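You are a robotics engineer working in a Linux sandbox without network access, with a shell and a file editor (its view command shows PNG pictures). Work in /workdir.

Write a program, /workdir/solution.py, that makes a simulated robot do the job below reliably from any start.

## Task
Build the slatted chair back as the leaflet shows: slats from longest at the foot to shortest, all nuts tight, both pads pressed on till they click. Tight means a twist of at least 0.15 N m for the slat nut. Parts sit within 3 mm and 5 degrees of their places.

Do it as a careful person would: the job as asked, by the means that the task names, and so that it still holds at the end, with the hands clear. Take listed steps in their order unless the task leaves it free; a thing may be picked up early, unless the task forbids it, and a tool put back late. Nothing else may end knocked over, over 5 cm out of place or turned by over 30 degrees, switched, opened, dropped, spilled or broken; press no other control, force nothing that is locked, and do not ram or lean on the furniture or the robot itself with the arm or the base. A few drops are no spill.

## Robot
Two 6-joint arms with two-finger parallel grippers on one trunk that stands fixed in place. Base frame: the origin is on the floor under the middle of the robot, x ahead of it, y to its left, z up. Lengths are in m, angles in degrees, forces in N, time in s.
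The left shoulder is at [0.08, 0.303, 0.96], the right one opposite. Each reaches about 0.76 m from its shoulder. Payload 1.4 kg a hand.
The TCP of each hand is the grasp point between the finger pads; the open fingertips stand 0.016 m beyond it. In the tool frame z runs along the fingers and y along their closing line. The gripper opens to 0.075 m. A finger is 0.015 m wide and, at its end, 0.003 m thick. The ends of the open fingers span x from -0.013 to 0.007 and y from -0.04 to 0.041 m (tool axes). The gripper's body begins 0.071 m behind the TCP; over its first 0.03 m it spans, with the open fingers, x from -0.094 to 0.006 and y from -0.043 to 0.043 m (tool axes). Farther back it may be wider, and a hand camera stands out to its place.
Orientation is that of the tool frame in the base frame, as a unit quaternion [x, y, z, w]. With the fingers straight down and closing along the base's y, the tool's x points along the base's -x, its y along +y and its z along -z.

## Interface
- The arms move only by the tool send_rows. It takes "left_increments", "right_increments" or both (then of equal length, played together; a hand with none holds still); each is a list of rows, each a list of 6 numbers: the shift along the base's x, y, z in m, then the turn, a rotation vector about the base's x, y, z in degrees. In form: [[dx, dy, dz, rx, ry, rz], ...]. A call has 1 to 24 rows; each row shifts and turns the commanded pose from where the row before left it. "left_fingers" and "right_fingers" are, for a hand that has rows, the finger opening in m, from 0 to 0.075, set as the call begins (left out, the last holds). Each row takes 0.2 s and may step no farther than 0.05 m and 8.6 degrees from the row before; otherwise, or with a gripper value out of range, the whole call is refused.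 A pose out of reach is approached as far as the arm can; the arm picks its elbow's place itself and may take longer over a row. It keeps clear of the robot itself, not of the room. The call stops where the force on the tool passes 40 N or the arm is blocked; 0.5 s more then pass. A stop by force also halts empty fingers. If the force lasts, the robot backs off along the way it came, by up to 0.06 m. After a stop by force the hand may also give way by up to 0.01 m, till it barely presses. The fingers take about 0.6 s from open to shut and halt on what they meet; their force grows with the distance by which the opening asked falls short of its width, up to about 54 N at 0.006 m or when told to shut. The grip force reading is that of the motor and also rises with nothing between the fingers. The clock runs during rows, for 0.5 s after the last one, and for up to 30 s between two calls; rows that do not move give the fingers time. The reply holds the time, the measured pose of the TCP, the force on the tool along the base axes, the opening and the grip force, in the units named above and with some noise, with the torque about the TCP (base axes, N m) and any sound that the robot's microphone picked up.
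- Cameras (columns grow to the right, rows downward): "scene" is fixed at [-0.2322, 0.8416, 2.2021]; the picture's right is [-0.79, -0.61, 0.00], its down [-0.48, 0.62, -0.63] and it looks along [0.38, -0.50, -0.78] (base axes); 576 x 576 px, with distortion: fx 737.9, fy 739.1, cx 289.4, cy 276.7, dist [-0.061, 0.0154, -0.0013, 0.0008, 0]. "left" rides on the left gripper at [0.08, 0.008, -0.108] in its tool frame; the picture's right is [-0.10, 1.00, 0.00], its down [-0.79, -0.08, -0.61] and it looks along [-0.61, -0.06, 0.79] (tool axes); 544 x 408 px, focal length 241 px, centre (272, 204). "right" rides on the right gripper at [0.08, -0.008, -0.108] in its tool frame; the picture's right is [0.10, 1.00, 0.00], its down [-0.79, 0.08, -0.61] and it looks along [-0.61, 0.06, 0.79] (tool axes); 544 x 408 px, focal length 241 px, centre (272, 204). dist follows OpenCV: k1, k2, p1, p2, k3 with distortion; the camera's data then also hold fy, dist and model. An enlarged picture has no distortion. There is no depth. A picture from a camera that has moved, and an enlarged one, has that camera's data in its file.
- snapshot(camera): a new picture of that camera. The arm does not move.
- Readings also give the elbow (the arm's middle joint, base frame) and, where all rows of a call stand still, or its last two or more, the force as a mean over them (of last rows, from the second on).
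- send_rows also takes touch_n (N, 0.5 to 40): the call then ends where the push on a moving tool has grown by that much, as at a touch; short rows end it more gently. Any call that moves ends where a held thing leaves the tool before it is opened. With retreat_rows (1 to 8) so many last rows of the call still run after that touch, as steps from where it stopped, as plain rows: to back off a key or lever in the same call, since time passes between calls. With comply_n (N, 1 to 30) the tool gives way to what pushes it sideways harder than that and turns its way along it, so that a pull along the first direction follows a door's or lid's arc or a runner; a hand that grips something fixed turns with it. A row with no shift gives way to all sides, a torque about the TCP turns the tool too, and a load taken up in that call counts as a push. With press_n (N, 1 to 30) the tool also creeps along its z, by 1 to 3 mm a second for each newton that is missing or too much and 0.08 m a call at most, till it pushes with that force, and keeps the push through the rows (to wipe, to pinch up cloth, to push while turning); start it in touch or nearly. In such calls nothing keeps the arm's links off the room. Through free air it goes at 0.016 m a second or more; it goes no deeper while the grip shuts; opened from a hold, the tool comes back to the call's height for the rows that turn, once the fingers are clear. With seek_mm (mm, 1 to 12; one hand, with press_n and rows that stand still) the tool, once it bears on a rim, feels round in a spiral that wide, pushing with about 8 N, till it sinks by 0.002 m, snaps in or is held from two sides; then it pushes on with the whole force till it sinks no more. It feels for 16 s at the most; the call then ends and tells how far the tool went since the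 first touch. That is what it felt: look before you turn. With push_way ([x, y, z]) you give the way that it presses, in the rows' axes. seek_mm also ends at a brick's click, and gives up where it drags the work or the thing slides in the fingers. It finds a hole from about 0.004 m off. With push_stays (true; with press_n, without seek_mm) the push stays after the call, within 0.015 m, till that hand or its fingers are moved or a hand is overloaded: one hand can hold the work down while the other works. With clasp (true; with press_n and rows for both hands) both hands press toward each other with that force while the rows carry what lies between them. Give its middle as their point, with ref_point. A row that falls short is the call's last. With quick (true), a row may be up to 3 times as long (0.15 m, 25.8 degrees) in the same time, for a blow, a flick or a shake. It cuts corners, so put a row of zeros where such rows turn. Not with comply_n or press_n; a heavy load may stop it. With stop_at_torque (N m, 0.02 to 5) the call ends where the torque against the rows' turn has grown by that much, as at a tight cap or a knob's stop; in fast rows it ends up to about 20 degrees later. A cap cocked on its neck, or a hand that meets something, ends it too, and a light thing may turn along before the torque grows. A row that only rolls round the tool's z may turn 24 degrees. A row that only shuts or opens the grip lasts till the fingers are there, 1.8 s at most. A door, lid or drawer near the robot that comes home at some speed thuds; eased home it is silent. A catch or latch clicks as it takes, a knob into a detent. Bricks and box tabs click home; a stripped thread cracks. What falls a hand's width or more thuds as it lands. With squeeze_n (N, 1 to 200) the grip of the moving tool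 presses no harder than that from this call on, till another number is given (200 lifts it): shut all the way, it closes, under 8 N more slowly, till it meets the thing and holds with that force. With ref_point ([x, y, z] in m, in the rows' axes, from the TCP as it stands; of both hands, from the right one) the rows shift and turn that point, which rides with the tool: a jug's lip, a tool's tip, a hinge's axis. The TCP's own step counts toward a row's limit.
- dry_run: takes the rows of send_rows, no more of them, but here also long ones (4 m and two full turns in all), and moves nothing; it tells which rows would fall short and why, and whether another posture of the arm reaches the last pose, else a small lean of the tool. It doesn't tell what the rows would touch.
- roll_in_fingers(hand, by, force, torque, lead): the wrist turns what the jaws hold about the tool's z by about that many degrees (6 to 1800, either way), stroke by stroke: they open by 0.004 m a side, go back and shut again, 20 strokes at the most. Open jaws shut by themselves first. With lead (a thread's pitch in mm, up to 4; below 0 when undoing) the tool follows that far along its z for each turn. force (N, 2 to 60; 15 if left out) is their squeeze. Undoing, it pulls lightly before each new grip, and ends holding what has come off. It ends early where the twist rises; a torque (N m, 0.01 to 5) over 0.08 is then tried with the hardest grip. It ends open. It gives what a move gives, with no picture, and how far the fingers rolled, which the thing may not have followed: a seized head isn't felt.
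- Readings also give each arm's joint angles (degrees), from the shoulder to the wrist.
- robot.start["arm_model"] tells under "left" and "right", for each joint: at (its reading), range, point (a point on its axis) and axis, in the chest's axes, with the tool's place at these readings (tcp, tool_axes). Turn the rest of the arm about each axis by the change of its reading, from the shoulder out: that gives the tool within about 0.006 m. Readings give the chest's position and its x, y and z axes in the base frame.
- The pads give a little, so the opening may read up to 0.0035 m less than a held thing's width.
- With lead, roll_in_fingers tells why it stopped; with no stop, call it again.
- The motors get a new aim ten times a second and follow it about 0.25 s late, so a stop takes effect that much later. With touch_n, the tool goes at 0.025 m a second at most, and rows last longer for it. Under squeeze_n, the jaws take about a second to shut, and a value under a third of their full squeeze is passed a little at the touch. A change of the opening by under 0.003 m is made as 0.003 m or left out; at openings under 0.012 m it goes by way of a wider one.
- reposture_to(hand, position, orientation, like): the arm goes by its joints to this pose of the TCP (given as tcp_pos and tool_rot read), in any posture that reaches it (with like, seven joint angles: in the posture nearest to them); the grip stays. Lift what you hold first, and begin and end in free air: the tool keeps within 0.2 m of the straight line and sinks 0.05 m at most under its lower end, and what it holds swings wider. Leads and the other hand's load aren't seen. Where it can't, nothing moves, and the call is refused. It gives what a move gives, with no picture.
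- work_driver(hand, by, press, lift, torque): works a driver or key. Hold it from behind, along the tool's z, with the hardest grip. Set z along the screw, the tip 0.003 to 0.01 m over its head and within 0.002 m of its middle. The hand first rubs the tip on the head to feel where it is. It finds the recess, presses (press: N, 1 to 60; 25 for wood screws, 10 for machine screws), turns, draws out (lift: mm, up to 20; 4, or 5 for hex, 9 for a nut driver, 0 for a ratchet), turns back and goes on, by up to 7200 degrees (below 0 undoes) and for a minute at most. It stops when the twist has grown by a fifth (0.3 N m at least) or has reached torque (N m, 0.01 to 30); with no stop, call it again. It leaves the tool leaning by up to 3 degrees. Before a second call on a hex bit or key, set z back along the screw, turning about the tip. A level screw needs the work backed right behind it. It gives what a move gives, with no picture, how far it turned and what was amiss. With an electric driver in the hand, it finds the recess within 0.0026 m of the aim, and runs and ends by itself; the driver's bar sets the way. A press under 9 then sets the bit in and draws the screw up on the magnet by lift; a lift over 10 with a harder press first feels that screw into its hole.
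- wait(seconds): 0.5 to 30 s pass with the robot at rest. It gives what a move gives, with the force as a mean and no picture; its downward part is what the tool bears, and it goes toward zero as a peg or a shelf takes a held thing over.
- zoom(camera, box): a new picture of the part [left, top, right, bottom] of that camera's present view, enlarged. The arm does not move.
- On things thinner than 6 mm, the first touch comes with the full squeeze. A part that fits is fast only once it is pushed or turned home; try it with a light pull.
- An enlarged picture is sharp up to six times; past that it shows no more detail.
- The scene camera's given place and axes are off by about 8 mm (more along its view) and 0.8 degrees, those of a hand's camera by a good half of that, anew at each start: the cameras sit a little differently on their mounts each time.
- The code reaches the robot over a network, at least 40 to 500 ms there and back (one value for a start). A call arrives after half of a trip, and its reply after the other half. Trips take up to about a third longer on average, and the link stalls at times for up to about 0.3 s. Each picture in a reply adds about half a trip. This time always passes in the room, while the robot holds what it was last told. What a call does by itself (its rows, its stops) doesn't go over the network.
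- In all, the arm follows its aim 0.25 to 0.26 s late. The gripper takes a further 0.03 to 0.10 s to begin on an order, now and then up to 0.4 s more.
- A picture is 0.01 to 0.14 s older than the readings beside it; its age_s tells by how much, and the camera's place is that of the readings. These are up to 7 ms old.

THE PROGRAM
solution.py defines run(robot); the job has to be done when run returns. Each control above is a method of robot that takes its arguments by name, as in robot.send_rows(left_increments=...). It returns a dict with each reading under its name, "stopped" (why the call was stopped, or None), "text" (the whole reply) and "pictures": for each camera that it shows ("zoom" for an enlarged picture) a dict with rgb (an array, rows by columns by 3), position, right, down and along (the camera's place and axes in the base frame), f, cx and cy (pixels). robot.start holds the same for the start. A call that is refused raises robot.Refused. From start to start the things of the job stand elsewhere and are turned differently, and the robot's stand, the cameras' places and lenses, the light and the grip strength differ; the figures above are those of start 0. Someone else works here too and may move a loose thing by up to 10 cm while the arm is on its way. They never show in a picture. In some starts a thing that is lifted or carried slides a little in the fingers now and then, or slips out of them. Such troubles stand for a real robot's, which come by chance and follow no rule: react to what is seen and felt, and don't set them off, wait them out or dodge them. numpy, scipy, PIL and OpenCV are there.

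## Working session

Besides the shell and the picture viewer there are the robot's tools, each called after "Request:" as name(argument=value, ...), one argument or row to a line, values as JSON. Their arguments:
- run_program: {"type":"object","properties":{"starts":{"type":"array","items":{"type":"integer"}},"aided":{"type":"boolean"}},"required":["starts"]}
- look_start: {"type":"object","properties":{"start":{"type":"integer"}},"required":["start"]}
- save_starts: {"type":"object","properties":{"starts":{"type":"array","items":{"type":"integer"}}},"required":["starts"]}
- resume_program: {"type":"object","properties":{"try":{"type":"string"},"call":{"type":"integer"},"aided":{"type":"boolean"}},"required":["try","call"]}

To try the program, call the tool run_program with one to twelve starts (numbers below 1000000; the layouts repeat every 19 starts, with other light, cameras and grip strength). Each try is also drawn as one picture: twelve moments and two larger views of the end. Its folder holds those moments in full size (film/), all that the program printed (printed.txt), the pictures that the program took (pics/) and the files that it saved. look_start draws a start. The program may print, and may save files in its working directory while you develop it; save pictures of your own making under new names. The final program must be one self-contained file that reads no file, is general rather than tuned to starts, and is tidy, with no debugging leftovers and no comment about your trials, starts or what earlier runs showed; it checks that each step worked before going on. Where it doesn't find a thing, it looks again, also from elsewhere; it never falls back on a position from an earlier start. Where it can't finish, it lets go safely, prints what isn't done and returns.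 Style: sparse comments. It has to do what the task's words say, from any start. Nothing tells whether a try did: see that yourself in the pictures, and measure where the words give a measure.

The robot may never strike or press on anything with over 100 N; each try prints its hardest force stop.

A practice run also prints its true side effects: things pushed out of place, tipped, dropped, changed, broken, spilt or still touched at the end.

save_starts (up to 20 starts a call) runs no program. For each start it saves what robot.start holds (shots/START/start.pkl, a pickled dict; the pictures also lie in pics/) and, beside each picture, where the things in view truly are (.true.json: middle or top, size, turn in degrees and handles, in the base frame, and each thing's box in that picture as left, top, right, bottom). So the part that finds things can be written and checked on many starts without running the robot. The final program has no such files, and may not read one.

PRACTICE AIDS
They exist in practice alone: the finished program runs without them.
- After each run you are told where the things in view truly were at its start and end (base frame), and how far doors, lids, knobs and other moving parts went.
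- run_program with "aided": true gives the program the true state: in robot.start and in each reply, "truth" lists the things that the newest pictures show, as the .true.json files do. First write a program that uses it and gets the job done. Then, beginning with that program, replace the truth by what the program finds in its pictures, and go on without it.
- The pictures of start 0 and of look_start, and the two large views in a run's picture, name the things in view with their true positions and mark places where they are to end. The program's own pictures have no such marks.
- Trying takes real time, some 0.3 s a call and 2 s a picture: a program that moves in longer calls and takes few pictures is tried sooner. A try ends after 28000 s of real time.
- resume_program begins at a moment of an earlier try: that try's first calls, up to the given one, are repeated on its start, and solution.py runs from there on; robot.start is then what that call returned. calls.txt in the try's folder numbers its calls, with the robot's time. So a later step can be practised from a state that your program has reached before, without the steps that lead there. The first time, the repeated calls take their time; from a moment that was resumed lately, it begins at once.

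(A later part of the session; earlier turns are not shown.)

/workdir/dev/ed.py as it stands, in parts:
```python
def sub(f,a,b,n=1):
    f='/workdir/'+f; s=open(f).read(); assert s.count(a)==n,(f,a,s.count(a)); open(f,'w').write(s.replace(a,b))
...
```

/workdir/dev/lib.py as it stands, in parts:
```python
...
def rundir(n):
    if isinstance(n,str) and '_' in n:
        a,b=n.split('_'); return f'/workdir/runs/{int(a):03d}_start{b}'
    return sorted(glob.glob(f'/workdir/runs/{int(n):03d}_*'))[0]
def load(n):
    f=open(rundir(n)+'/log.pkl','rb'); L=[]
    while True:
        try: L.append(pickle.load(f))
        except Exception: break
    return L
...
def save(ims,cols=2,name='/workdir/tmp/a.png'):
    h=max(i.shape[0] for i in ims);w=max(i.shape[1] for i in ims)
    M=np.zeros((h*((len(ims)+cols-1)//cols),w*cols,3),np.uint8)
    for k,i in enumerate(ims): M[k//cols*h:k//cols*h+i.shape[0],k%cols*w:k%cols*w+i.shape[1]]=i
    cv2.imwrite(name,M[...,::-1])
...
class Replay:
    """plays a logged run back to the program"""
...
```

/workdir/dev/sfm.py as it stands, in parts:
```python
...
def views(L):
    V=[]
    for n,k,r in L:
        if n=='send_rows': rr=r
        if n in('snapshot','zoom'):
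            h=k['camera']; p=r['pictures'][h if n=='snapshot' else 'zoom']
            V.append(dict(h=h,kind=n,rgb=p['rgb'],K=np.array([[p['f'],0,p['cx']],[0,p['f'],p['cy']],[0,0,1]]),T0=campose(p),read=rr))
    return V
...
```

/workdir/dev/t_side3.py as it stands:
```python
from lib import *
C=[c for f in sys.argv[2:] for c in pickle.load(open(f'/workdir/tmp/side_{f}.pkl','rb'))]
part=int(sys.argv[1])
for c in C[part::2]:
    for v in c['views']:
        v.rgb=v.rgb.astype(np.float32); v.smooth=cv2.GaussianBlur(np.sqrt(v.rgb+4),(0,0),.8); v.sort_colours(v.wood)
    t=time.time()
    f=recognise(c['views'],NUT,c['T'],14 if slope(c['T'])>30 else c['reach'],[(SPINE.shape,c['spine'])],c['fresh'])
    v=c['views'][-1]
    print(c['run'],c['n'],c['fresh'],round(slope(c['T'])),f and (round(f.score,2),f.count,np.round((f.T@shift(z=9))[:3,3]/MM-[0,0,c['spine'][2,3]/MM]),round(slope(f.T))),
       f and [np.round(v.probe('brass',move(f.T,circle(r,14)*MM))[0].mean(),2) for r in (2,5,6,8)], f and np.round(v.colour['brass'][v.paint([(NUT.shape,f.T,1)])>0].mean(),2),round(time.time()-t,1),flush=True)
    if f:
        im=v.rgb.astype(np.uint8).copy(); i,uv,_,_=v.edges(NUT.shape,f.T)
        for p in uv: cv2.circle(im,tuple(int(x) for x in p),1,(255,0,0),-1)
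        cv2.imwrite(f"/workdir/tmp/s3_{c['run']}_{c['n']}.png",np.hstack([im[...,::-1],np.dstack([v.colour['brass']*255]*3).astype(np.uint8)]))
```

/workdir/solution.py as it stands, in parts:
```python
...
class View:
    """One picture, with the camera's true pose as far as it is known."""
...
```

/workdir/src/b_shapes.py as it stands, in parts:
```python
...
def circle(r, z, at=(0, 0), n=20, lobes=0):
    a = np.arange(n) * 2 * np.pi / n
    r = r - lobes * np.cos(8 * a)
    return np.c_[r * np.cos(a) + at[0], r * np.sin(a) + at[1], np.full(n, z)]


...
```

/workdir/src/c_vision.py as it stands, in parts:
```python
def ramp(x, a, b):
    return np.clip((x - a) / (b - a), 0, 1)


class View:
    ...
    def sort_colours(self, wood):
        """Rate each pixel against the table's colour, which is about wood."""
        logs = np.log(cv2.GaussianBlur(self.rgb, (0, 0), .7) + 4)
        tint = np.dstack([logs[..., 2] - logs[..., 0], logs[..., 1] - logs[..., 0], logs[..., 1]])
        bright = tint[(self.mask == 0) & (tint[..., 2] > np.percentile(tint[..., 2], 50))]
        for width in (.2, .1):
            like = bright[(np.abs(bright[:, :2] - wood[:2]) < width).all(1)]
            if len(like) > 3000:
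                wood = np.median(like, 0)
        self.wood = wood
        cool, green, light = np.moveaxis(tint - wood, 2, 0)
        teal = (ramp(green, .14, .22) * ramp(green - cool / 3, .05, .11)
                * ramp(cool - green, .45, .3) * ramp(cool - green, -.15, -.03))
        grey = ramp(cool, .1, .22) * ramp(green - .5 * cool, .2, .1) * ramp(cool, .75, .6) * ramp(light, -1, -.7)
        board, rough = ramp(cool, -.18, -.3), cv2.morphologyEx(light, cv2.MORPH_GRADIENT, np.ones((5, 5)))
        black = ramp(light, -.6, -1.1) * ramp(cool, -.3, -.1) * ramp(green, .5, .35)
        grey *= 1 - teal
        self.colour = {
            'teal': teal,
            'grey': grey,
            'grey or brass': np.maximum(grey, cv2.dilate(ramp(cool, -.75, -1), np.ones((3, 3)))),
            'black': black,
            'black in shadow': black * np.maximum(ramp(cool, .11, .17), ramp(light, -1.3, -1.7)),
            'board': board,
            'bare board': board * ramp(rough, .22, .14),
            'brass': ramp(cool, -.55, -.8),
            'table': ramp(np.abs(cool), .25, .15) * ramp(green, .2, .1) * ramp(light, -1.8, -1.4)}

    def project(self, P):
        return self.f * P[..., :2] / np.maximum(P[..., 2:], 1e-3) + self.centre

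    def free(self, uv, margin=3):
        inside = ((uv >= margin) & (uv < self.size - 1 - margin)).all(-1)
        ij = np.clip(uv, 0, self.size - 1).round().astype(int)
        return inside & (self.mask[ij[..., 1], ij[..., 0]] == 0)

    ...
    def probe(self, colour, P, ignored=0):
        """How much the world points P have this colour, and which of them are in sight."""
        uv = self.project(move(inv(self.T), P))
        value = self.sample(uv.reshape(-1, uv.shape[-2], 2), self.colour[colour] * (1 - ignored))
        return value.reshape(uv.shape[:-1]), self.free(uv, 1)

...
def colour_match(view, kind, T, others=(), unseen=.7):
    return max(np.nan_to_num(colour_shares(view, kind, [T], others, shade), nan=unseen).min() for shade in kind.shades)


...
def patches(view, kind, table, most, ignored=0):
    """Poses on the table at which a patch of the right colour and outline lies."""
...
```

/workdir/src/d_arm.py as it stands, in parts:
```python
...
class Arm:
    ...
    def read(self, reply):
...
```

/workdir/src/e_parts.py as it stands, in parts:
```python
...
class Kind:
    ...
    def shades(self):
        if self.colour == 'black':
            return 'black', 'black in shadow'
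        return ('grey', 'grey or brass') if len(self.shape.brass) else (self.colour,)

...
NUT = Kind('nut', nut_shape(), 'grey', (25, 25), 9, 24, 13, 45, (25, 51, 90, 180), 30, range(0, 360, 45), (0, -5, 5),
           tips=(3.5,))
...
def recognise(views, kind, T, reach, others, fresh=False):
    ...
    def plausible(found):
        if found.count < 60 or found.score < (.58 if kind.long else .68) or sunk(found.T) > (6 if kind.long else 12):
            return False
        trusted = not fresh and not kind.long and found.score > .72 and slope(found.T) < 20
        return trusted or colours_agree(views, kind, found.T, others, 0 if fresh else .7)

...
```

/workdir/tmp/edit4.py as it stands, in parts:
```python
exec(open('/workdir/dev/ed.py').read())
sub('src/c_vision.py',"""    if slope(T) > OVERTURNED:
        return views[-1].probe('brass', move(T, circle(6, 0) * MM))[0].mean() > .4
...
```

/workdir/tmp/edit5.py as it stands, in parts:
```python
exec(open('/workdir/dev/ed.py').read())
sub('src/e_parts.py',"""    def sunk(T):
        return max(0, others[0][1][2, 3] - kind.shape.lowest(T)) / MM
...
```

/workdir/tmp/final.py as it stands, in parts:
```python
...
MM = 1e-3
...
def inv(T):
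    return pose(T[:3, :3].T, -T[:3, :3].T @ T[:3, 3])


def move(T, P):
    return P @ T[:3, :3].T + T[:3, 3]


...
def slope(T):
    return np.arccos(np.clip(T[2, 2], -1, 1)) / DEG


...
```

View /workdir/tmp/a.png

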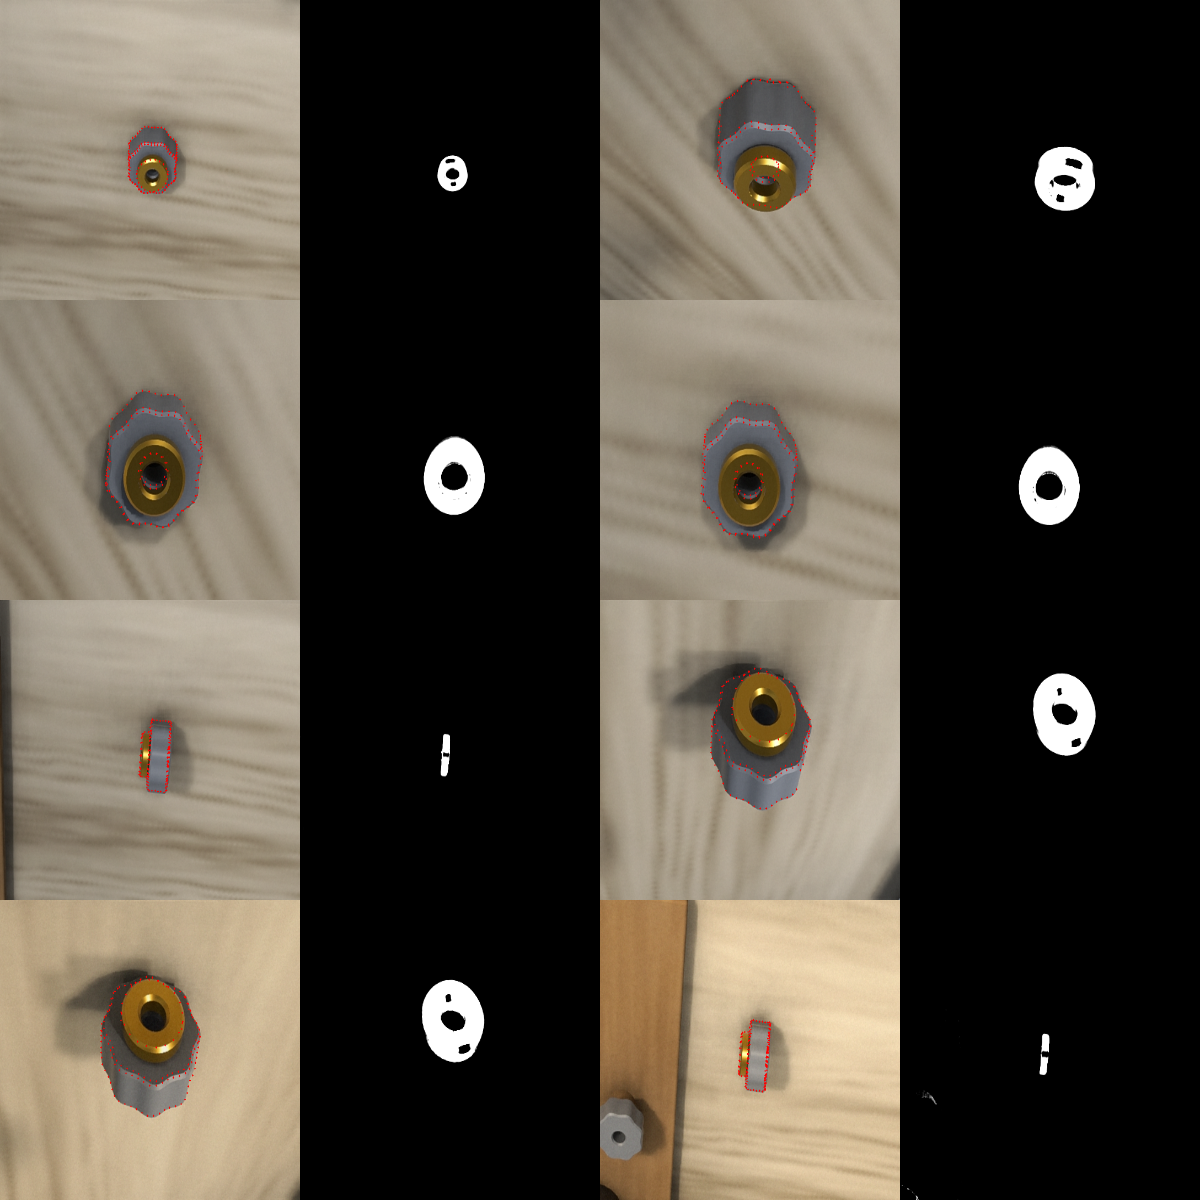

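```bash
cd /workdir && python3 - <<'E'
exec(open('/workdir/dev/ed.py').read())
sub('src/e_parts.py',"""        trusted = not fresh and not kind.long""","""        face = move(found.T, circle(5.5, 14) * MM)
        if kind is NUT and slope(found.T) < 45 and views[-1].probe('brass', face)[0].mean() > .6:
            return False
        trusted = not fresh and not kind.long""")
E
cd dev; rm -f ../tmp/s3_*; (python3 t_side3.py 0 52_88 52_93 & python3 t_side3.py 1 52_88 52_93; wait) | sed 's/np.float..//g' | cut -c1-220; python3 - <<'E'
import cv2,glob,numpy as np
fs=sorted(glob.glob('/workdir/tmp/s3_*')); ims=[cv2.resize(cv2.imread(f),(600,300)) for f in fs]
while len(ims)%2: ims.append(ims[0]*0)
print(fs); cv2.imwrite('/workdir/tmp/a.png',np.vstack([np.hstack(ims[i:i+2]) for i in range(0,len(ims),2)]))
E
grep -n "" /workdir/dev/lib.py | head -50 | cut -c1-160
```

```text
52_88 87 True 0 ((0.79), 302, array([ 438., -205.,   15.]), 87) [(0.0), (0.0), (0.0), (0.0)] 0.16 4.7
52_88 98 False 87 ((0.74), 290, array([ 435., -206.,   12.]), 87) [(0.39), (0.35), (0.33), (0.3)] 0.36 5.0
52_88 118 True 0 ((0.7), 304, array([ 448., -191.,    3.]), 179) [(0.22), (0.25), (0.31), (0.21)] 0.27 4.7
52_88 129 False 0 None None None 0.2
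52_88 126 False 179 ((0.8), 278, array([ 443., -192.,    5.]), 179) [(0.0), (0.0), (0.0), (0.15)] 0.27 5.0
52_88 132 False 0 None None None 0.2
52_93 94 True 0 ((0.79), 240, array([ 442., -205.,   15.]), 86) [(0.0), (0.0), (0.0), (0.0)] 0.15 4.3
52_93 102 False 86 ((0.75), 290, array([ 442., -204.,   12.]), 86) [(0.3), (0.3), (0.3), (0.3)] 0.36 4.6
['/workdir/tmp/s3_52_88_118.png', '/workdir/tmp/s3_52_88_126.png', '/workdir/tmp/s3_52_88_87.png', '/workdir/tmp/s3_52_88_98.png', '/workdir/tmp/s3_52_93_102.png', '/workdir/tmp/s3_52_93_94.png']
1:"""offline helpers on the current src"""
2:import sys,glob,pickle,os,time
3:sys.path.insert(0,'/workdir/dev')
4:for _f in sorted(glob.glob('/workdir/src/*.py')): exec(compile(open(_f).read(),_f,'exec'))
5:np.set_printoptions(precision=2,suppress=True,linewidth=190)
6:UN=np.repeat([MM,DEG],3)
7:def rundir(n):
8:    if isinstance(n,str) and '_' in n:
9:        a,b=n.split('_'); return f'/workdir/runs/{int(a):03d}_start{b}'
10:    return sorted(glob.glob(f'/workdir/runs/{int(n):03d}_*'))[0]
11:def load(n):
12:    f=open(rundir(n)+'/log.pkl','rb'); L=[]
13:    while True:
14:        try: L.append(pickle.load(f))
15:        except Exception: break
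16:    return L
17:def withrgb(n,i,r):
18:    out={}
19:    for c,p in (r.get('pictures') or {}).items():
20:        out[c]=p if 'rgb' in p else {**p,'rgb':cv2.imread(f'{rundir(n)}/pics/{i:03d}_{c}.png')[...,::-1]}
21:    return {**r,'pictures':out}
22:def draw(view,items,others=(),scale=1,mask=True):
23:    im=view.rgb.copy()
24:    if mask: im[view.mask>0]=im[view.mask>0]*.6+[0,0,60]
25:    im=cv2.resize(im.astype(np.uint8),None,fx=scale,fy=scale,interpolation=cv2.INTER_CUBIC)
26:    for k,(sh,T) in enumerate(items):
27:        i,uv,n,_=view.edges(sh,T,others)
28:        for p in ((uv+.5)*scale-.5).round().astype(int): im[p[1],p[0]:p[0]+2]=[(255,0,0),(255,255,0),(0,255,0)][k%3]
29:    return im
30:def save(ims,cols=2,name='/workdir/tmp/a.png'):
31:    h=max(i.shape[0] for i in ims);w=max(i.shape[1] for i in ims)
32:    M=np.zeros((h*((len(ims)+cols-1)//cols),w*cols,3),np.uint8)
33:    for k,i in enumerate(ims): M[k//cols*h:k//cols*h+i.shape[0],k%cols*w:k%cols*w+i.shape[1]]=i
34:    cv2.imwrite(name,M[...,::-1])
35:class End(BaseException): pass
36:class Replay:
37:    """plays a logged run back to the program"""
38:    class Refused(Exception): pass
39:    def __init__(s,n,upto=10**9):
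40:        s.L=load(n); s.n=0; s.upto=upto; d=rundir(n)+'/pics/'
41:        files=sorted((f for f in os.listdir(d) if f.endswith('.png') and not f.startswith('000_')),key=lambda f:int(f.split('_')[0]))
42:        calls=[i for i,(name,k,r) in enumerate(s.L) if i and r.get('pictures')]
43:        s.files={i:d+f for i,f in zip(calls,files[len(files)-len(calls):])}
44:        s.start=s.last=s.L[0][2]
45:    def reply(s,i):
46:        r=s.L[i][2]
47:        if i in s.files: r={**r,'pictures':{c:{**p,'rgb':cv2.imread(s.files[i])[...,::-1]} for c,p in r['pictures'].items()}}
48:        return r
49:    def __getattr__(s,name):
50:        def call(**k):
```

View /workdir/tmp/a.png

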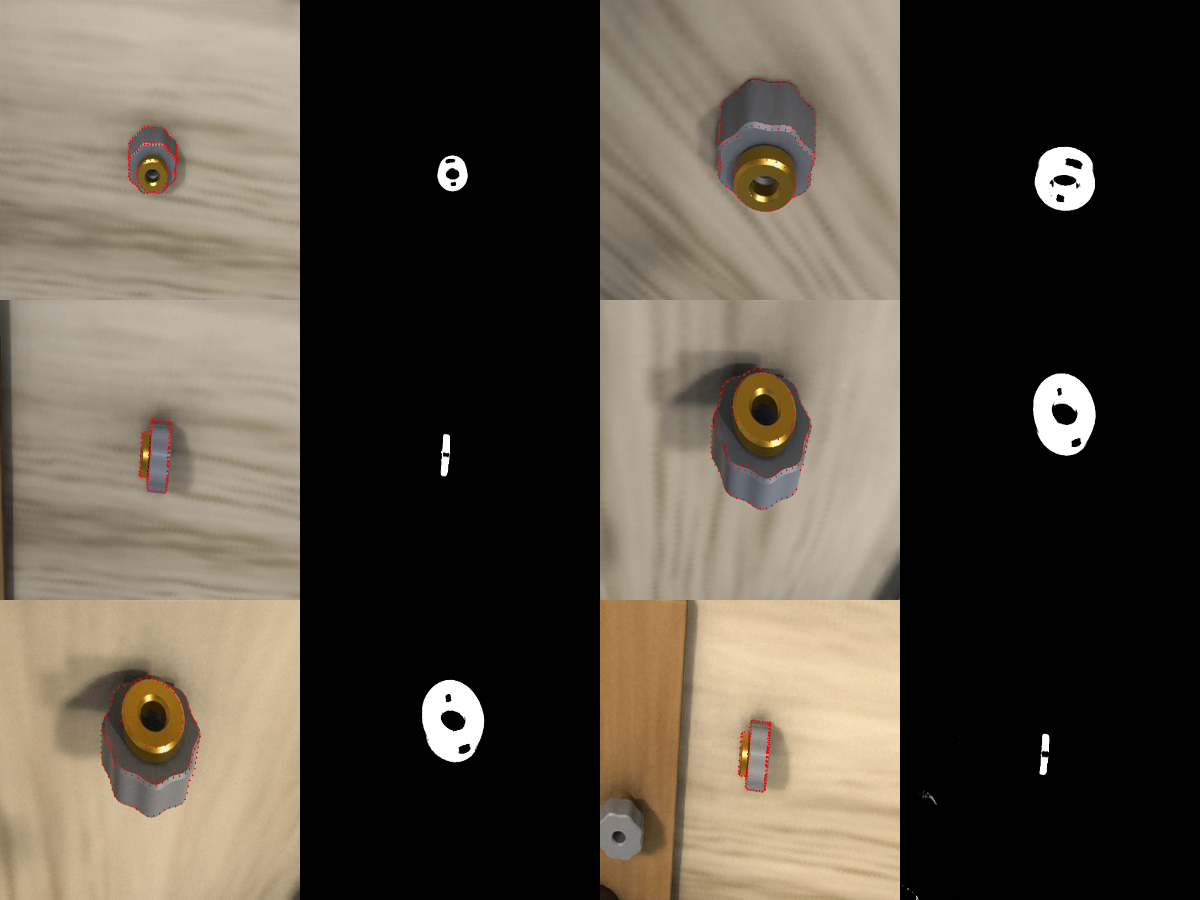

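```bash
cd /workdir/dev && cat > t_wide.py <<'E'
from lib import *
out=[]
run=sys.argv[1]
r=Replay(run,135); G={}; src=open(rundir(run)+'/solution.py').read(); os.chdir('/workdir/tmp'); open('trace.txt','w')
exec(compile(src,'program.py','exec'),G); fn=G['patches']
def conv(v):
    u=View.__new__(View); u.__dict__.update({k:x for k,x in vars(v).items() if k!='colour'}); u.rgb=u.rgb.astype(np.uint8); u.smooth=None; return u
def w(view,kind,table,most,ignored=0):
    if kind.name=='nut': out.append(dict(n=r.n,view=conv(view),table=table,ignored=ignored))
    return fn(view,kind,table,most,ignored)
G['patches']=w
try: G['run'](r)
except End: pass
pickle.dump(out,open('/workdir/tmp/wide_%s.pkl'%run,'wb')); print([c['n'] for c in out])
E
(timeout 250 python3 t_wide.py 52_93 | tail -1 & KIND=nut timeout 250 python3 t_reg.py 40_38 | cut -c1-160| tail -5; wait); grep PUT ../runs/052_start93/trace.txt; ls ../reg | grep pkl | tr '\n' ' '; nproc
```

```text
40_38 same 19
[68, 93, 122, 128, 131]
  91  204.5 PUT [ 440.38 -215.56  762.27] 82.25713281812081
 120  280.5 PUT [ 440.73 -190.52  766.84] 157.01483049637412
40_38.pkl 40_41.pkl 40_42.pkl 40_44.pkl 40_47.pkl 40_48.pkl 40_49.pkl 40_50.pkl 40_51.pkl 40_52.pkl 40_53.pkl 40_55.pkl 2
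```

```bash
cd /workdir/dev && cat > t_wide2.py <<'E'
from lib import *
C=pickle.load(open('/workdir/tmp/wide_52_93.pkl','rb')); ims=[]
for c in C[2:]:
    v=c['view']; v.rgb=v.rgb.astype(np.float32); v.smooth=cv2.GaussianBlur(np.sqrt(v.rgb+4),(0,0),.8); v.sort_colours(v.wood)
    ps=patches(v,NUT,c['table'],10,c['ignored'])
    print(c['n'],[(np.round(T[:2,3]/MM),round(float(colour_match(v,NUT,T,(),0)),2)) for T in ps])
    uv=v.project(move(inv(v.T),np.array([[.445,-.19,c['table']+.01]])))[0].astype(int); print(uv)
    if not v.free(uv[None].astype(float),20)[0]: continue
    cut=lambda a: cv2.resize(a[uv[1]-20:uv[1]+20,uv[0]-20:uv[0]+20].astype(np.uint8),(280,280),interpolation=cv2.INTER_NEAREST)
    ims+=[cut(v.rgb)]+[cut(np.dstack([v.colour[k]*255]*3)) for k in ('grey','grey or brass','brass')]
save(ims,4)
E
python3 t_wide2.py | cut -c1-400
```

```text
122 [(array([ 482., -274.]), 1.0), (array([ 482., -404.]), 0.99), (array([ 482., -340.]), 0.98), (array([ 626., -132.]), 0.66)]
[278 122]
128 [(array([ 678., -464.]), 0.74)]
[ 210 -153]
131 [(array([ 486., -268.]), 1.0), (array([ 622., -220.]), 0.75), (array([ 486., -332.]), 0.97), (array([ 630., -200.]), 0.46)]
[614 -53]
```

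View /workdir/tmp/a.png

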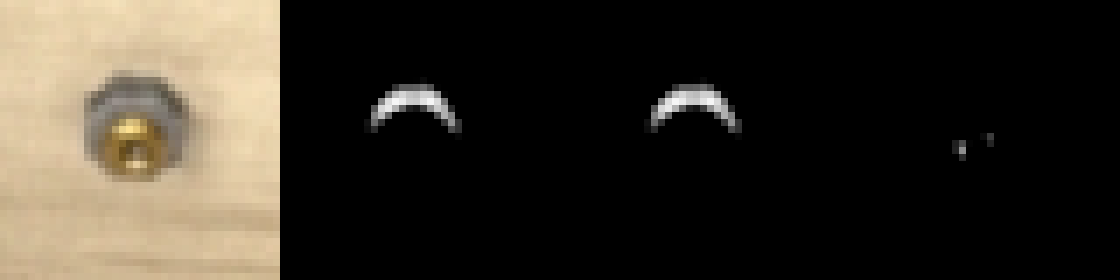

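```bash
cd /workdir/dev && cat > t_wide3.py <<'E'
from lib import *
C=pickle.load(open('/workdir/tmp/wide_52_93.pkl','rb')); ims=[]
for c in C:
    v=c['view']; v.rgb=v.rgb.astype(np.float32); v.smooth=cv2.GaussianBlur(np.sqrt(v.rgb+4),(0,0),.8); v.sort_colours(v.wood)
    logs = np.log(cv2.GaussianBlur(v.rgb, (0, 0), .7) + 4)
    tint = np.dstack([logs[..., 2] - logs[..., 0], logs[..., 1] - logs[..., 0], logs[..., 1]])
    cool, green, light = np.moveaxis(tint - v.wood, 2, 0)
    if c['n']==122:
        print(np.round(cool[115:133,270:288],1)); print(np.round(light[115:133,270:288],1))
    near=cv2.dilate(v.colour['grey'],np.ones((9,9)))
    v.colour['grey or brass']=np.maximum(v.colour['grey or brass'],near*ramp(light,-.2,-.4)*ramp(light,-1.3,-1))
    ps=patches(v,NUT,c['table'],10,c['ignored'])
    print(c['n'],[(np.round(T[:2,3]/MM),round(float(colour_match(v,NUT,T,(),0)),2)) for T in ps])
    ims+=[v.rgb.astype(np.uint8),np.dstack([v.colour['grey or brass']*255]*3).astype(np.uint8)]
save(ims[:6],2)
E
python3 t_wide3.py | cut -c1-400
```

```text
68 [(array([ 486., -468.]), 0.99), (array([ 486., -402.]), 0.96), (array([ 486., -338.]), 0.97), (array([ 494., -272.]), 0.76), (array([ 474., -274.]), 0.83), (array([ 624., -564.]), 0.72), (array([622.,  32.]), 0.92), (array([ 632., -584.]), 0.79), (array([612., 258.]), 0.82), (array([568., 194.]), 0.79)]
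93 [(array([ 482., -404.]), 1.0), (array([ 482., -274.]), 1.0), (array([ 488., -340.]), 0.85), (array([ 622., -548.]), 0.79), (array([ 434., -204.]), 0.68), (array([610., 248.]), 0.81), (array([ 614., -478.]), 0.84), (array([558., 378.]), 0.74), (array([ 626., -570.]), 0.83), (array([ 616., -416.]), 0.77)]
[[ 0.   0.1  0.1  0.2  0.2  0.2  0.2  0.2  0.2  0.2  0.2  0.1  0.   0.   0.   0.   0.   0. ]
 [ 0.1  0.1  0.2  0.2  0.2  0.2  0.2  0.2  0.2  0.2  0.2  0.2  0.1  0.   0.   0.   0.   0. ]
 [ 0.1  0.1  0.2  0.2  0.2  0.1  0.1  0.1  0.1  0.2  0.2  0.2  0.1  0.   0.   0.   0.   0. ]
 [ 0.1  0.2  0.2  0.1  0.1 -0.  -0.1 -0.1 -0.1  0.   0.1  0.2  0.2  0.1  0.   0.   0.   0. ]
 [ 0.1  0.2  0.1  0.  -0.1 -0.2 -0.2 -0.2 -0.3 -0.2 -0.   0.1  0.2  0.1  0.1  0.   0.  -0. ]
 [ 0.1  0.1  0.  -0.1 -0.2 -0.2 -0.3 -0.3 -0.4 -0.5 -0.3  0.   0.1  0.1  0.1  0.   0.   0. ]
 [ 0.1  0.1 -0.1 -0.3 -0.4 -0.4 -0.4 -0.5 -0.6 -0.6 -0.4 -0.1  0.1  0.1  0.1  0.   0.   0. ]
 [ 0.1  0.  -0.1 -0.4 -0.6 -0.6 -0.6 -0.5 -0.5 -0.6 -0.5 -0.2  0.   0.1  0.1  0.   0.   0. ]
 [ 0.1  0.  -0.2 -0.4 -0.6 -0.7 -0.5 -0.3 -0.3 -0.5 -0.5 -0.2 -0.   0.   0.1  0.   0.   0. ]
 [ 0.   0.  -0.1 -0.3 -0.5 -0.6 -0.3 -0.2 -0.3 -0.5 -0.4 -0.2 -0.   0.   0.   0.   0.   0. ]
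 [ 0.   0.  -0.1 -0.2 -0.4 -0.4 -0.2 -0.1 -0.2 -0.3 -0.3 -0.1 -0.   0.   0.   0.   0.   0. ]
 [ 0.   0.  -0.  -0.1 -0.2 -0.3 -0.2 -0.2 -0.2 -0.2 -0.1 -0.   0.   0.   0.  -0.  -0.   0. ]
 [ 0.   0.   0.  -0.  -0.1 -0.1 -0.1 -0.1 -0.1 -0.1 -0.   0.   0.   0.   0.  -0.  -0.  -0. ]
 [-0.   0.   0.   0.  -0.  -0.  -0.  -0.  -0.  -0.   0.   0.   0.   0.   0.  -0.  -0.  -0. ]
 [-0.  -0.  -0.  -0.  -0.   0.   0.  -0.  -0.   0.   0.  -0.  -0.  -0.  -0.  -0.  -0.   0. ]
 [-0.  -0.  -0.  -0.  -0.  -0.  -0.  -0.  -0.  -0.  -0.  -0.  -0.  -0.  -0.  -0.  -0.  -0. ]
 [-0.  -0.  -0.  -0.  -0.  -0.  -0.  -0.  -0.  -0.  -0.  -0.  -0.  -0.  -0.  -0.  -0.  -0. ]
 [-0.  -0.  -0.  -0.  -0.  -0.  -0.  -0.  -0.  -0.  -0.  -0.  -0.  -0.  -0.  -0.  -0.  -0. ]]
[[-0.2 -0.3 -0.5 -0.5 -0.5 -0.5 -0.5 -0.5 -0.4 -0.4 -0.5 -0.6 -0.5 -0.3 -0.1 -0.   0.   0. ]
 [-0.3 -0.5 -0.5 -0.4 -0.4 -0.4 -0.4 -0.4 -0.3 -0.3 -0.4 -0.6 -0.7 -0.5 -0.2 -0.1  0.   0. ]
 [-0.3 -0.4 -0.4 -0.4 -0.4 -0.4 -0.4 -0.4 -0.4 -0.4 -0.4 -0.5 -0.6 -0.6 -0.4 -0.1 -0.   0. ]
 [-0.3 -0.3 -0.4 -0.4 -0.5 -0.4 -0.3 -0.3 -0.4 -0.5 -0.5 -0.5 -0.6 -0.6 -0.4 -0.2 -0.1 -0. ]
 [-0.2 -0.3 -0.4 -0.5 -0.4 -0.2 -0.1 -0.1 -0.3 -0.5 -0.6 -0.5 -0.5 -0.5 -0.4 -0.3 -0.2 -0.1]
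 [-0.3 -0.4 -0.5 -0.5 -0.3 -0.1 -0.  -0.1 -0.3 -0.6 -0.7 -0.6 -0.5 -0.5 -0.4 -0.3 -0.2 -0.1]
 [-0.3 -0.4 -0.5 -0.5 -0.4 -0.3 -0.3 -0.3 -0.5 -0.6 -0.7 -0.6 -0.5 -0.5 -0.4 -0.2 -0.1 -0.1]
 [-0.3 -0.4 -0.5 -0.6 -0.5 -0.6 -0.7 -0.6 -0.6 -0.6 -0.6 -0.6 -0.5 -0.4 -0.3 -0.2 -0.1 -0.1]
 [-0.2 -0.4 -0.5 -0.5 -0.6 -0.7 -0.7 -0.6 -0.6 -0.6 -0.6 -0.5 -0.5 -0.4 -0.3 -0.2 -0.1 -0. ]
 [-0.1 -0.3 -0.4 -0.5 -0.6 -0.7 -0.5 -0.4 -0.5 -0.6 -0.6 -0.5 -0.5 -0.4 -0.2 -0.1 -0.1 -0. ]
 [-0.  -0.1 -0.3 -0.4 -0.5 -0.5 -0.3 -0.2 -0.3 -0.5 -0.5 -0.4 -0.4 -0.3 -0.2 -0.1 -0.1 -0. ]
 [-0.  -0.  -0.1 -0.3 -0.4 -0.4 -0.3 -0.3 -0.3 -0.4 -0.4 -0.2 -0.1 -0.1 -0.1 -0.1 -0.1 -0. ]
 [-0.  -0.  -0.1 -0.1 -0.2 -0.3 -0.2 -0.2 -0.3 -0.3 -0.2 -0.1 -0.1 -0.1 -0.1 -0.1 -0.1 -0. ]
 [-0.  -0.  -0.  -0.1 -0.1 -0.1 -0.1 -0.1 -0.1 -0.1 -0.1 -0.  -0.  -0.  -0.1 -0.1 -0.  -0. ]
 [-0.1 -0.1 -0.  -0.1 -0.1 -0.  -0.  -0.  -0.  -0.  -0.  -0.  -0.  -0.  -0.  -0.  -0.  -0. ]
 [-0.1 -0.1 -0.1 -0.1 -0.1 -0.1 -0.  -0.1 -0.1 -0.1 -0.  -0.  -0.  -0.  -0.  -0.  -0.  -0. ]
 [-0.1 -0.1 -0.1 -0.1 -0.1 -0.1 -0.1 -0.1 -0.1 -0.1 -0.1 -0.1 -0.1 -0.1 -0.1 -0.1 -0.  -0. ]
 [-0.1 -0.1 -0.1 -0.1 -0.1 -0.1 -0.1 -0.1 -0.1 -0.1 -0.1 -0.1 -0.1 -0.1 -0.1 -0.1 -0.1 -0.1]]
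122 [(array([ 482., -274.]), 1.0), (array([ 482., -404.]), 0.99), (array([ 490., -342.]), 0.95), (array([ 426., -194.]), 0.8), (array([ 620., -550.]), 0.77), (array([ 470., -342.]), 0.86), (array([ 624., -570.]), 0.82), (array([612., 244.]), 0.85), (array([ 618., -530.]), 0.76), (array([ 616., -410.]), 0.74)]
128 [(array([ 678., -464.]), 0.74), (array([ 622., -426.]), 0.47), (array([ 676., -444.]), 0.62)]
131 [(array([ 488., -268.]), 0.93), (array([ 698., -326.]), 0.85), (array([ 488., -330.]), 0.97), (array([ 678., -326.]), 0.75), (array([ 634., -562.]), 0.7), (array([ 630., -498.]), 0.69), (array([ 632., -542.]), 0.69), (array([ 632., -430.]), 0.62), (array([ 630., -476.]), 0.62), (array([ 630., -518.]), 0.64)]
```

View /workdir/tmp/a.png

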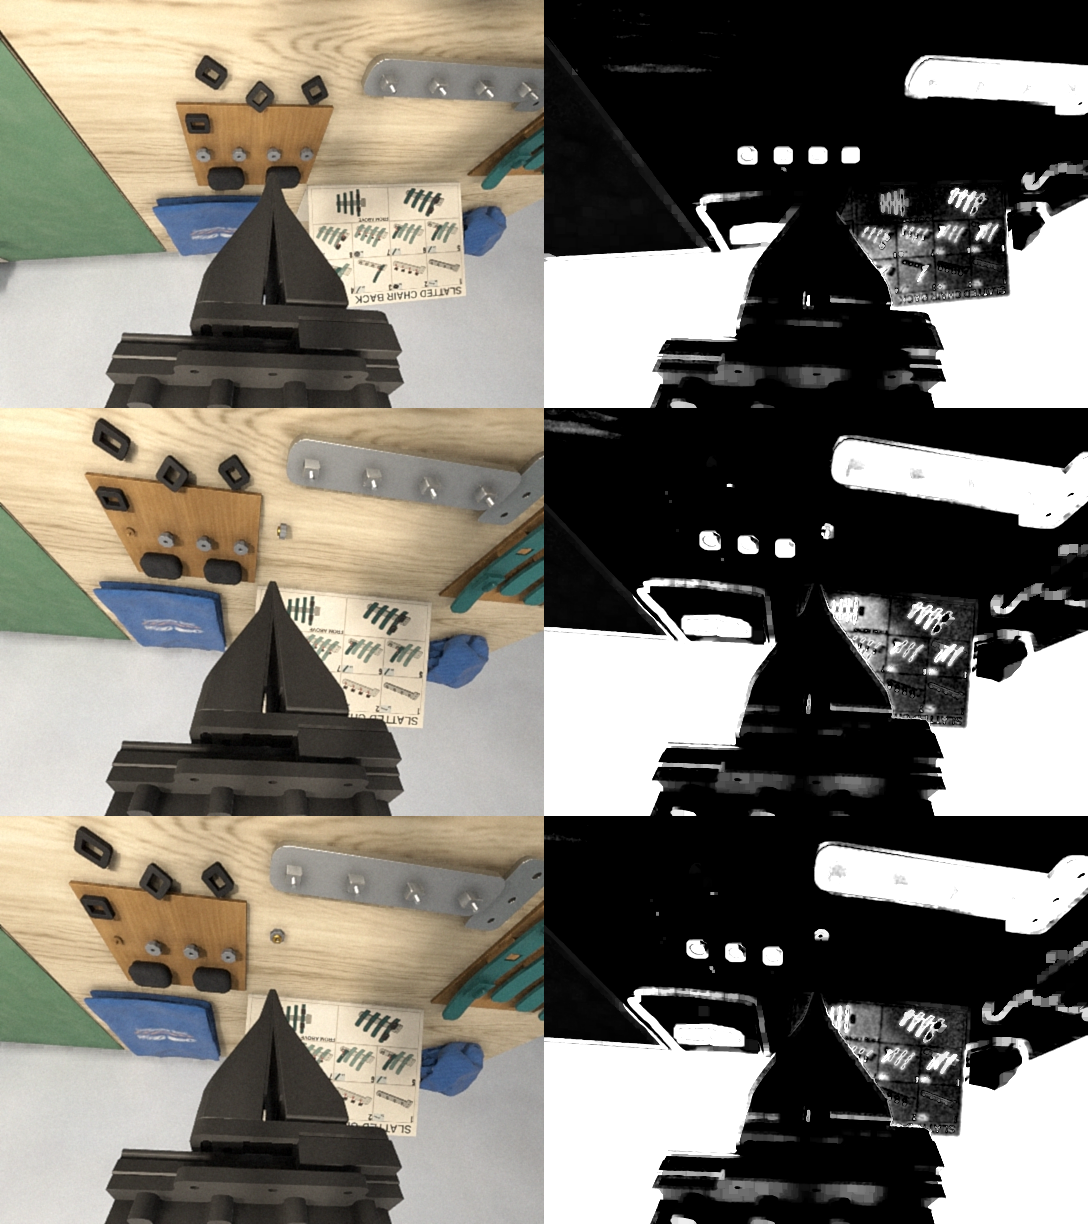

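```bash
cd /workdir/dev && cat > t_wide3.py <<'E'
from lib import *
C=pickle.load(open('/workdir/tmp/wide_52_93.pkl','rb')); ims=[]
for c in C:
    v=c['view']; v.rgb=v.rgb.astype(np.float32); v.smooth=cv2.GaussianBlur(np.sqrt(v.rgb+4),(0,0),.8); v.sort_colours(v.wood)
    logs = np.log(cv2.GaussianBlur(v.rgb, (0, 0), .7) + 4)
    tint = np.dstack([logs[..., 2] - logs[..., 0], logs[..., 1] - logs[..., 0], logs[..., 1]])
    cool, green, light = np.moveaxis(tint - v.wood, 2, 0)
    ps=patches(v,NUT,c['table'],10,c['ignored'])
    print(c['n'],'old',[(np.round(T[:2,3]/MM),round(float(colour_match(v,NUT,T,(),0)),2)) for T in ps])
    speck=ramp(cool,-.25,-.45)*ramp(cv2.blur(np.abs(cool),(27,27)),.16,.12)
    v.colour['grey or brass']=np.maximum(v.colour['grey or brass'],cv2.dilate(speck,np.ones((3,3))))
    ps=patches(v,NUT,c['table'],10,c['ignored'])
    print(c['n'],'new',[(np.round(T[:2,3]/MM),round(float(colour_match(v,NUT,T,(),0)),2)) for T in ps])
    ims+=[v.rgb.astype(np.uint8),np.dstack([v.colour['grey or brass']*255,v.colour['grey']*255,speck*255]).astype(np.uint8)]
save(ims[2:6],2)
E
python3 t_wide3.py | sed 's/array//g' | cut -c1-300
```

```text
68 old [(([ 486., -468.]), 0.99), (([ 486., -402.]), 0.96), (([ 486., -338.]), 0.97), (([ 484., -274.]), 0.92)]
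68 new [(([ 486., -468.]), 0.99), (([ 486., -402.]), 0.96), (([ 486., -338.]), 0.97), (([ 484., -274.]), 0.92), (([550., 142.]), 0.52)]
93 old [(([ 482., -404.]), 1.0), (([ 482., -274.]), 1.0), (([ 482., -338.]), 1.0), (([ 436., -208.]), 0.34), (([ 620., -128.]), 0.67)]
93 new [(([ 482., -404.]), 1.0), (([ 482., -274.]), 1.0), (([ 482., -338.]), 1.0), (([ 436., -208.]), 0.4), (([554., 154.]), 0.28), (([ 620., -128.]), 0.67)]
122 old [(([ 482., -274.]), 1.0), (([ 482., -404.]), 0.99), (([ 482., -340.]), 0.98), (([ 626., -132.]), 0.66)]
122 new [(([ 482., -274.]), 1.0), (([ 482., -404.]), 0.99), (([ 482., -340.]), 0.98), (([ 430., -194.]), 0.6), (([554., 154.]), 0.23), (([ 626., -132.]), 0.66)]
128 old [(([ 678., -464.]), 0.74)]
128 new [(([ 678., -464.]), 0.74)]
131 old [(([ 486., -268.]), 1.0), (([ 622., -220.]), 0.75), (([ 486., -332.]), 0.97), (([ 630., -200.]), 0.46)]
131 new [(([ 486., -268.]), 1.0), (([ 622., -220.]), 0.75), (([ 486., -332.]), 0.97), (([ 630., -200.]), 0.46)]
```

View /workdir/tmp/a.png

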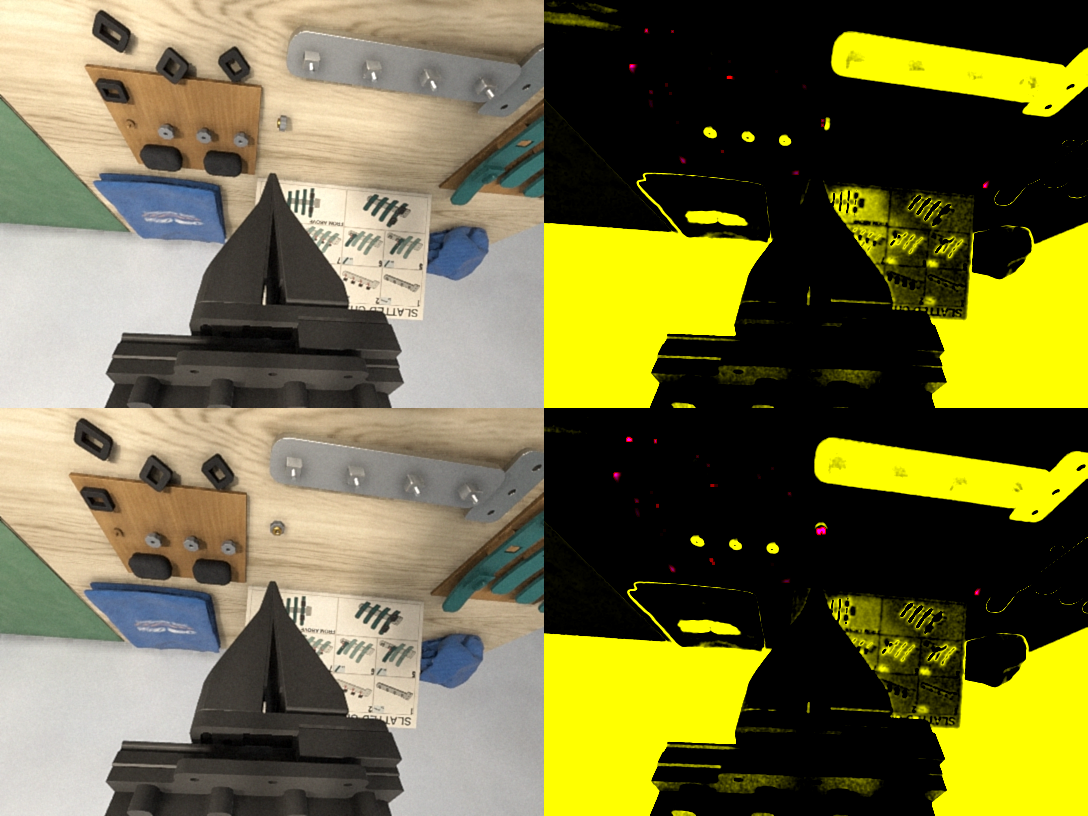

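```bash
cd /workdir && python3 - <<'E'
exec(open('/workdir/dev/ed.py').read())
sub('src/c_vision.py',"""        grey *= 1 - teal
""","""        grey *= 1 - teal
        speck = ramp(cool, -.25, -.45) * ramp(cv2.blur(np.abs(cool), (27, 27)), .16, .12)
""")
sub('src/c_vision.py',"np.maximum(grey, cv2.dilate(ramp(cool, -.75, -1), np.ones((3, 3)))),","np.maximum(grey, cv2.dilate(np.maximum(speck, ramp(cool, -.75, -1)), np.ones((3, 3)))),")
E
python3 dev/build.py dev/e21.py
```

```text
(no output)
```

Request:
run_program(
  starts=[88,93],
  aided=true,
)

```text
start 88: the program ran to its end; ended at 682 s after 230 calls; force stops 0; side effects: none; picture: runs/053_start88/film.png
truly, at the start (base frame, m): backrest spine middle [0.395, -0.072, 0.764], turned -90.0 degrees; rubber buffer middle [0.312, -0.371, 0.746], turned 12.0 degrees; extra long slat middle [0.395, 0.163, 0.778], turned -90.0 degrees; rubber buffer middle [0.346, -0.312, 0.746], turned 100.0 degrees; long slat middle [0.395, 0.373, 0.774], turned -90.0 degrees; rubber buffer middle [0.352, -0.433, 0.752], turned 17.0 degrees; medium slat middle [0.395, 0.303, 0.772], turned -90.0 degrees; rubber buffer middle [0.395, -0.503, 0.755], turned -90.0 degrees; short slat middle [0.395, 0.233, 0.769], turned -90.0 degrees; slat nut middle [0.458, -0.311, 0.762], turned -90.0 degrees; slat nut middle [0.458, -0.375, 0.762], turned -90.0 degrees; slat nut middle [0.458, -0.439, 0.762], turned -90.0 degrees; slat nut middle [0.458, -0.503, 0.762], turned -90.0 degrees; lumbar pad middle [0.532, -0.347, 0.763], turned 0.0 degrees; lumbar pad middle [0.532, -0.467, 0.763], turned 0.0 degrees; slat board middle [0.395, 0.268, 0.753], turned -90.0 degrees
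truly, at the end (base frame, m): backrest spine middle [0.349, -0.07, 0.764], turned -90.0 degrees; rubber buffer middle [0.312, -0.371, 0.746], turned 12.0 degrees; extra long slat middle [0.395, 0.163, 0.778], turned -90.0 degrees; rubber buffer middle [0.346, -0.312, 0.746], turned 100.0 degrees; long slat middle [0.395, 0.373, 0.774], turned -90.0 degrees; rubber buffer middle [0.352, -0.433, 0.752], turned 17.0 degrees; medium slat middle [0.395, 0.303, 0.772], turned -90.0 degrees; rubber buffer middle [0.395, -0.503, 0.755], turned -90.0 degrees; short slat middle [0.395, 0.233, 0.769], turned -90.0 degrees; slat nut middle [0.458, -0.311, 0.762], turned -90.0 degrees; slat nut middle [0.458, -0.375, 0.762], turned -90.0 degrees; slat nut middle [0.458, -0.439, 0.762], turned -90.0 degrees; slat nut middle [0.443, -0.22, 0.747], turned -179.0 degrees; lumbar pad middle [0.532, -0.347, 0.763], turned 0.0 degrees; lumbar pad middle [0.532, -0.467, 0.763], turned 0.0 degrees; buffer board middle [0.47, -0.407, 0.751], turned -90.0 degrees
holds it upright

start 93: the program ran to its end; ended at 631 s after 257 calls; force stops 0; side effects: none; picture: runs/053_start93/film.png
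truly, at the start (base frame, m): backrest spine middle [0.431, -0.037, 0.764], turned -90.0 degrees; rubber buffer middle [0.383, -0.37, 0.751], turned -39.0 degrees; extra long slat middle [0.431, 0.198, 0.778], turned -90.0 degrees; rubber buffer middle [0.373, -0.286, 0.746], turned -142.0 degrees; long slat middle [0.431, 0.408, 0.774], turned -90.0 degrees; rubber buffer middle [0.352, -0.438, 0.746], turned 54.0 degrees; medium slat middle [0.431, 0.338, 0.772], turned -90.0 degrees; rubber buffer middle [0.431, -0.467, 0.755], turned -90.0 degrees; short slat middle [0.431, 0.268, 0.769], turned -90.0 degrees; slat nut middle [0.494, -0.275, 0.762], turned -90.0 degrees; slat nut middle [0.494, -0.339, 0.762], turned -90.0 degrees; slat nut middle [0.494, -0.403, 0.762], turned -90.0 degrees; slat nut middle [0.494, -0.467, 0.762], turned -90.0 degrees; lumbar pad middle [0.568, -0.311, 0.763], turned 0.0 degrees; lumbar pad middle [0.568, -0.431, 0.763], turned 0.0 degrees; slat board middle [0.431, 0.303, 0.753], turned -90.0 degrees
truly, at the end (base frame, m): backrest spine middle [0.346, -0.036, 0.764], turned -91.0 degrees; rubber buffer middle [0.383, -0.369, 0.751], turned -38.0 degrees; extra long slat middle [0.431, 0.198, 0.778], turned -90.0 degrees; rubber buffer middle [0.373, -0.286, 0.746], turned -142.0 degrees; long slat middle [0.431, 0.408, 0.774], turned -90.0 degrees; rubber buffer middle [0.353, -0.439, 0.746], turned 54.0 degrees; medium slat middle [0.431, 0.338, 0.772], turned -90.0 degrees; rubber buffer middle [0.43, -0.467, 0.755], turned -90.0 degrees; short slat middle [0.431, 0.268, 0.769], turned -90.0 degrees; slat nut middle [0.494, -0.275, 0.762], turned -90.0 degrees; slat nut middle [0.493, -0.339, 0.762], turned -90.0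 degrees; slat nut middle [0.493, -0.403, 0.762], turned -90.0 degrees; slat nut middle [0.266, -0.459, 0.747], turned 81.0 degrees; lumbar pad middle [0.567, -0.311, 0.763], turned 0.0 degrees; lumbar pad middle [0.567, -0.431, 0.763], turned 0.0 degrees; slat board middle [0.431, 0.303, 0.753], turned -90.0 degrees
again the nut is not where it was
again no nut is to be seen within reach
again no nut is to be seen within reach
FAILED Trouble('enough')
```

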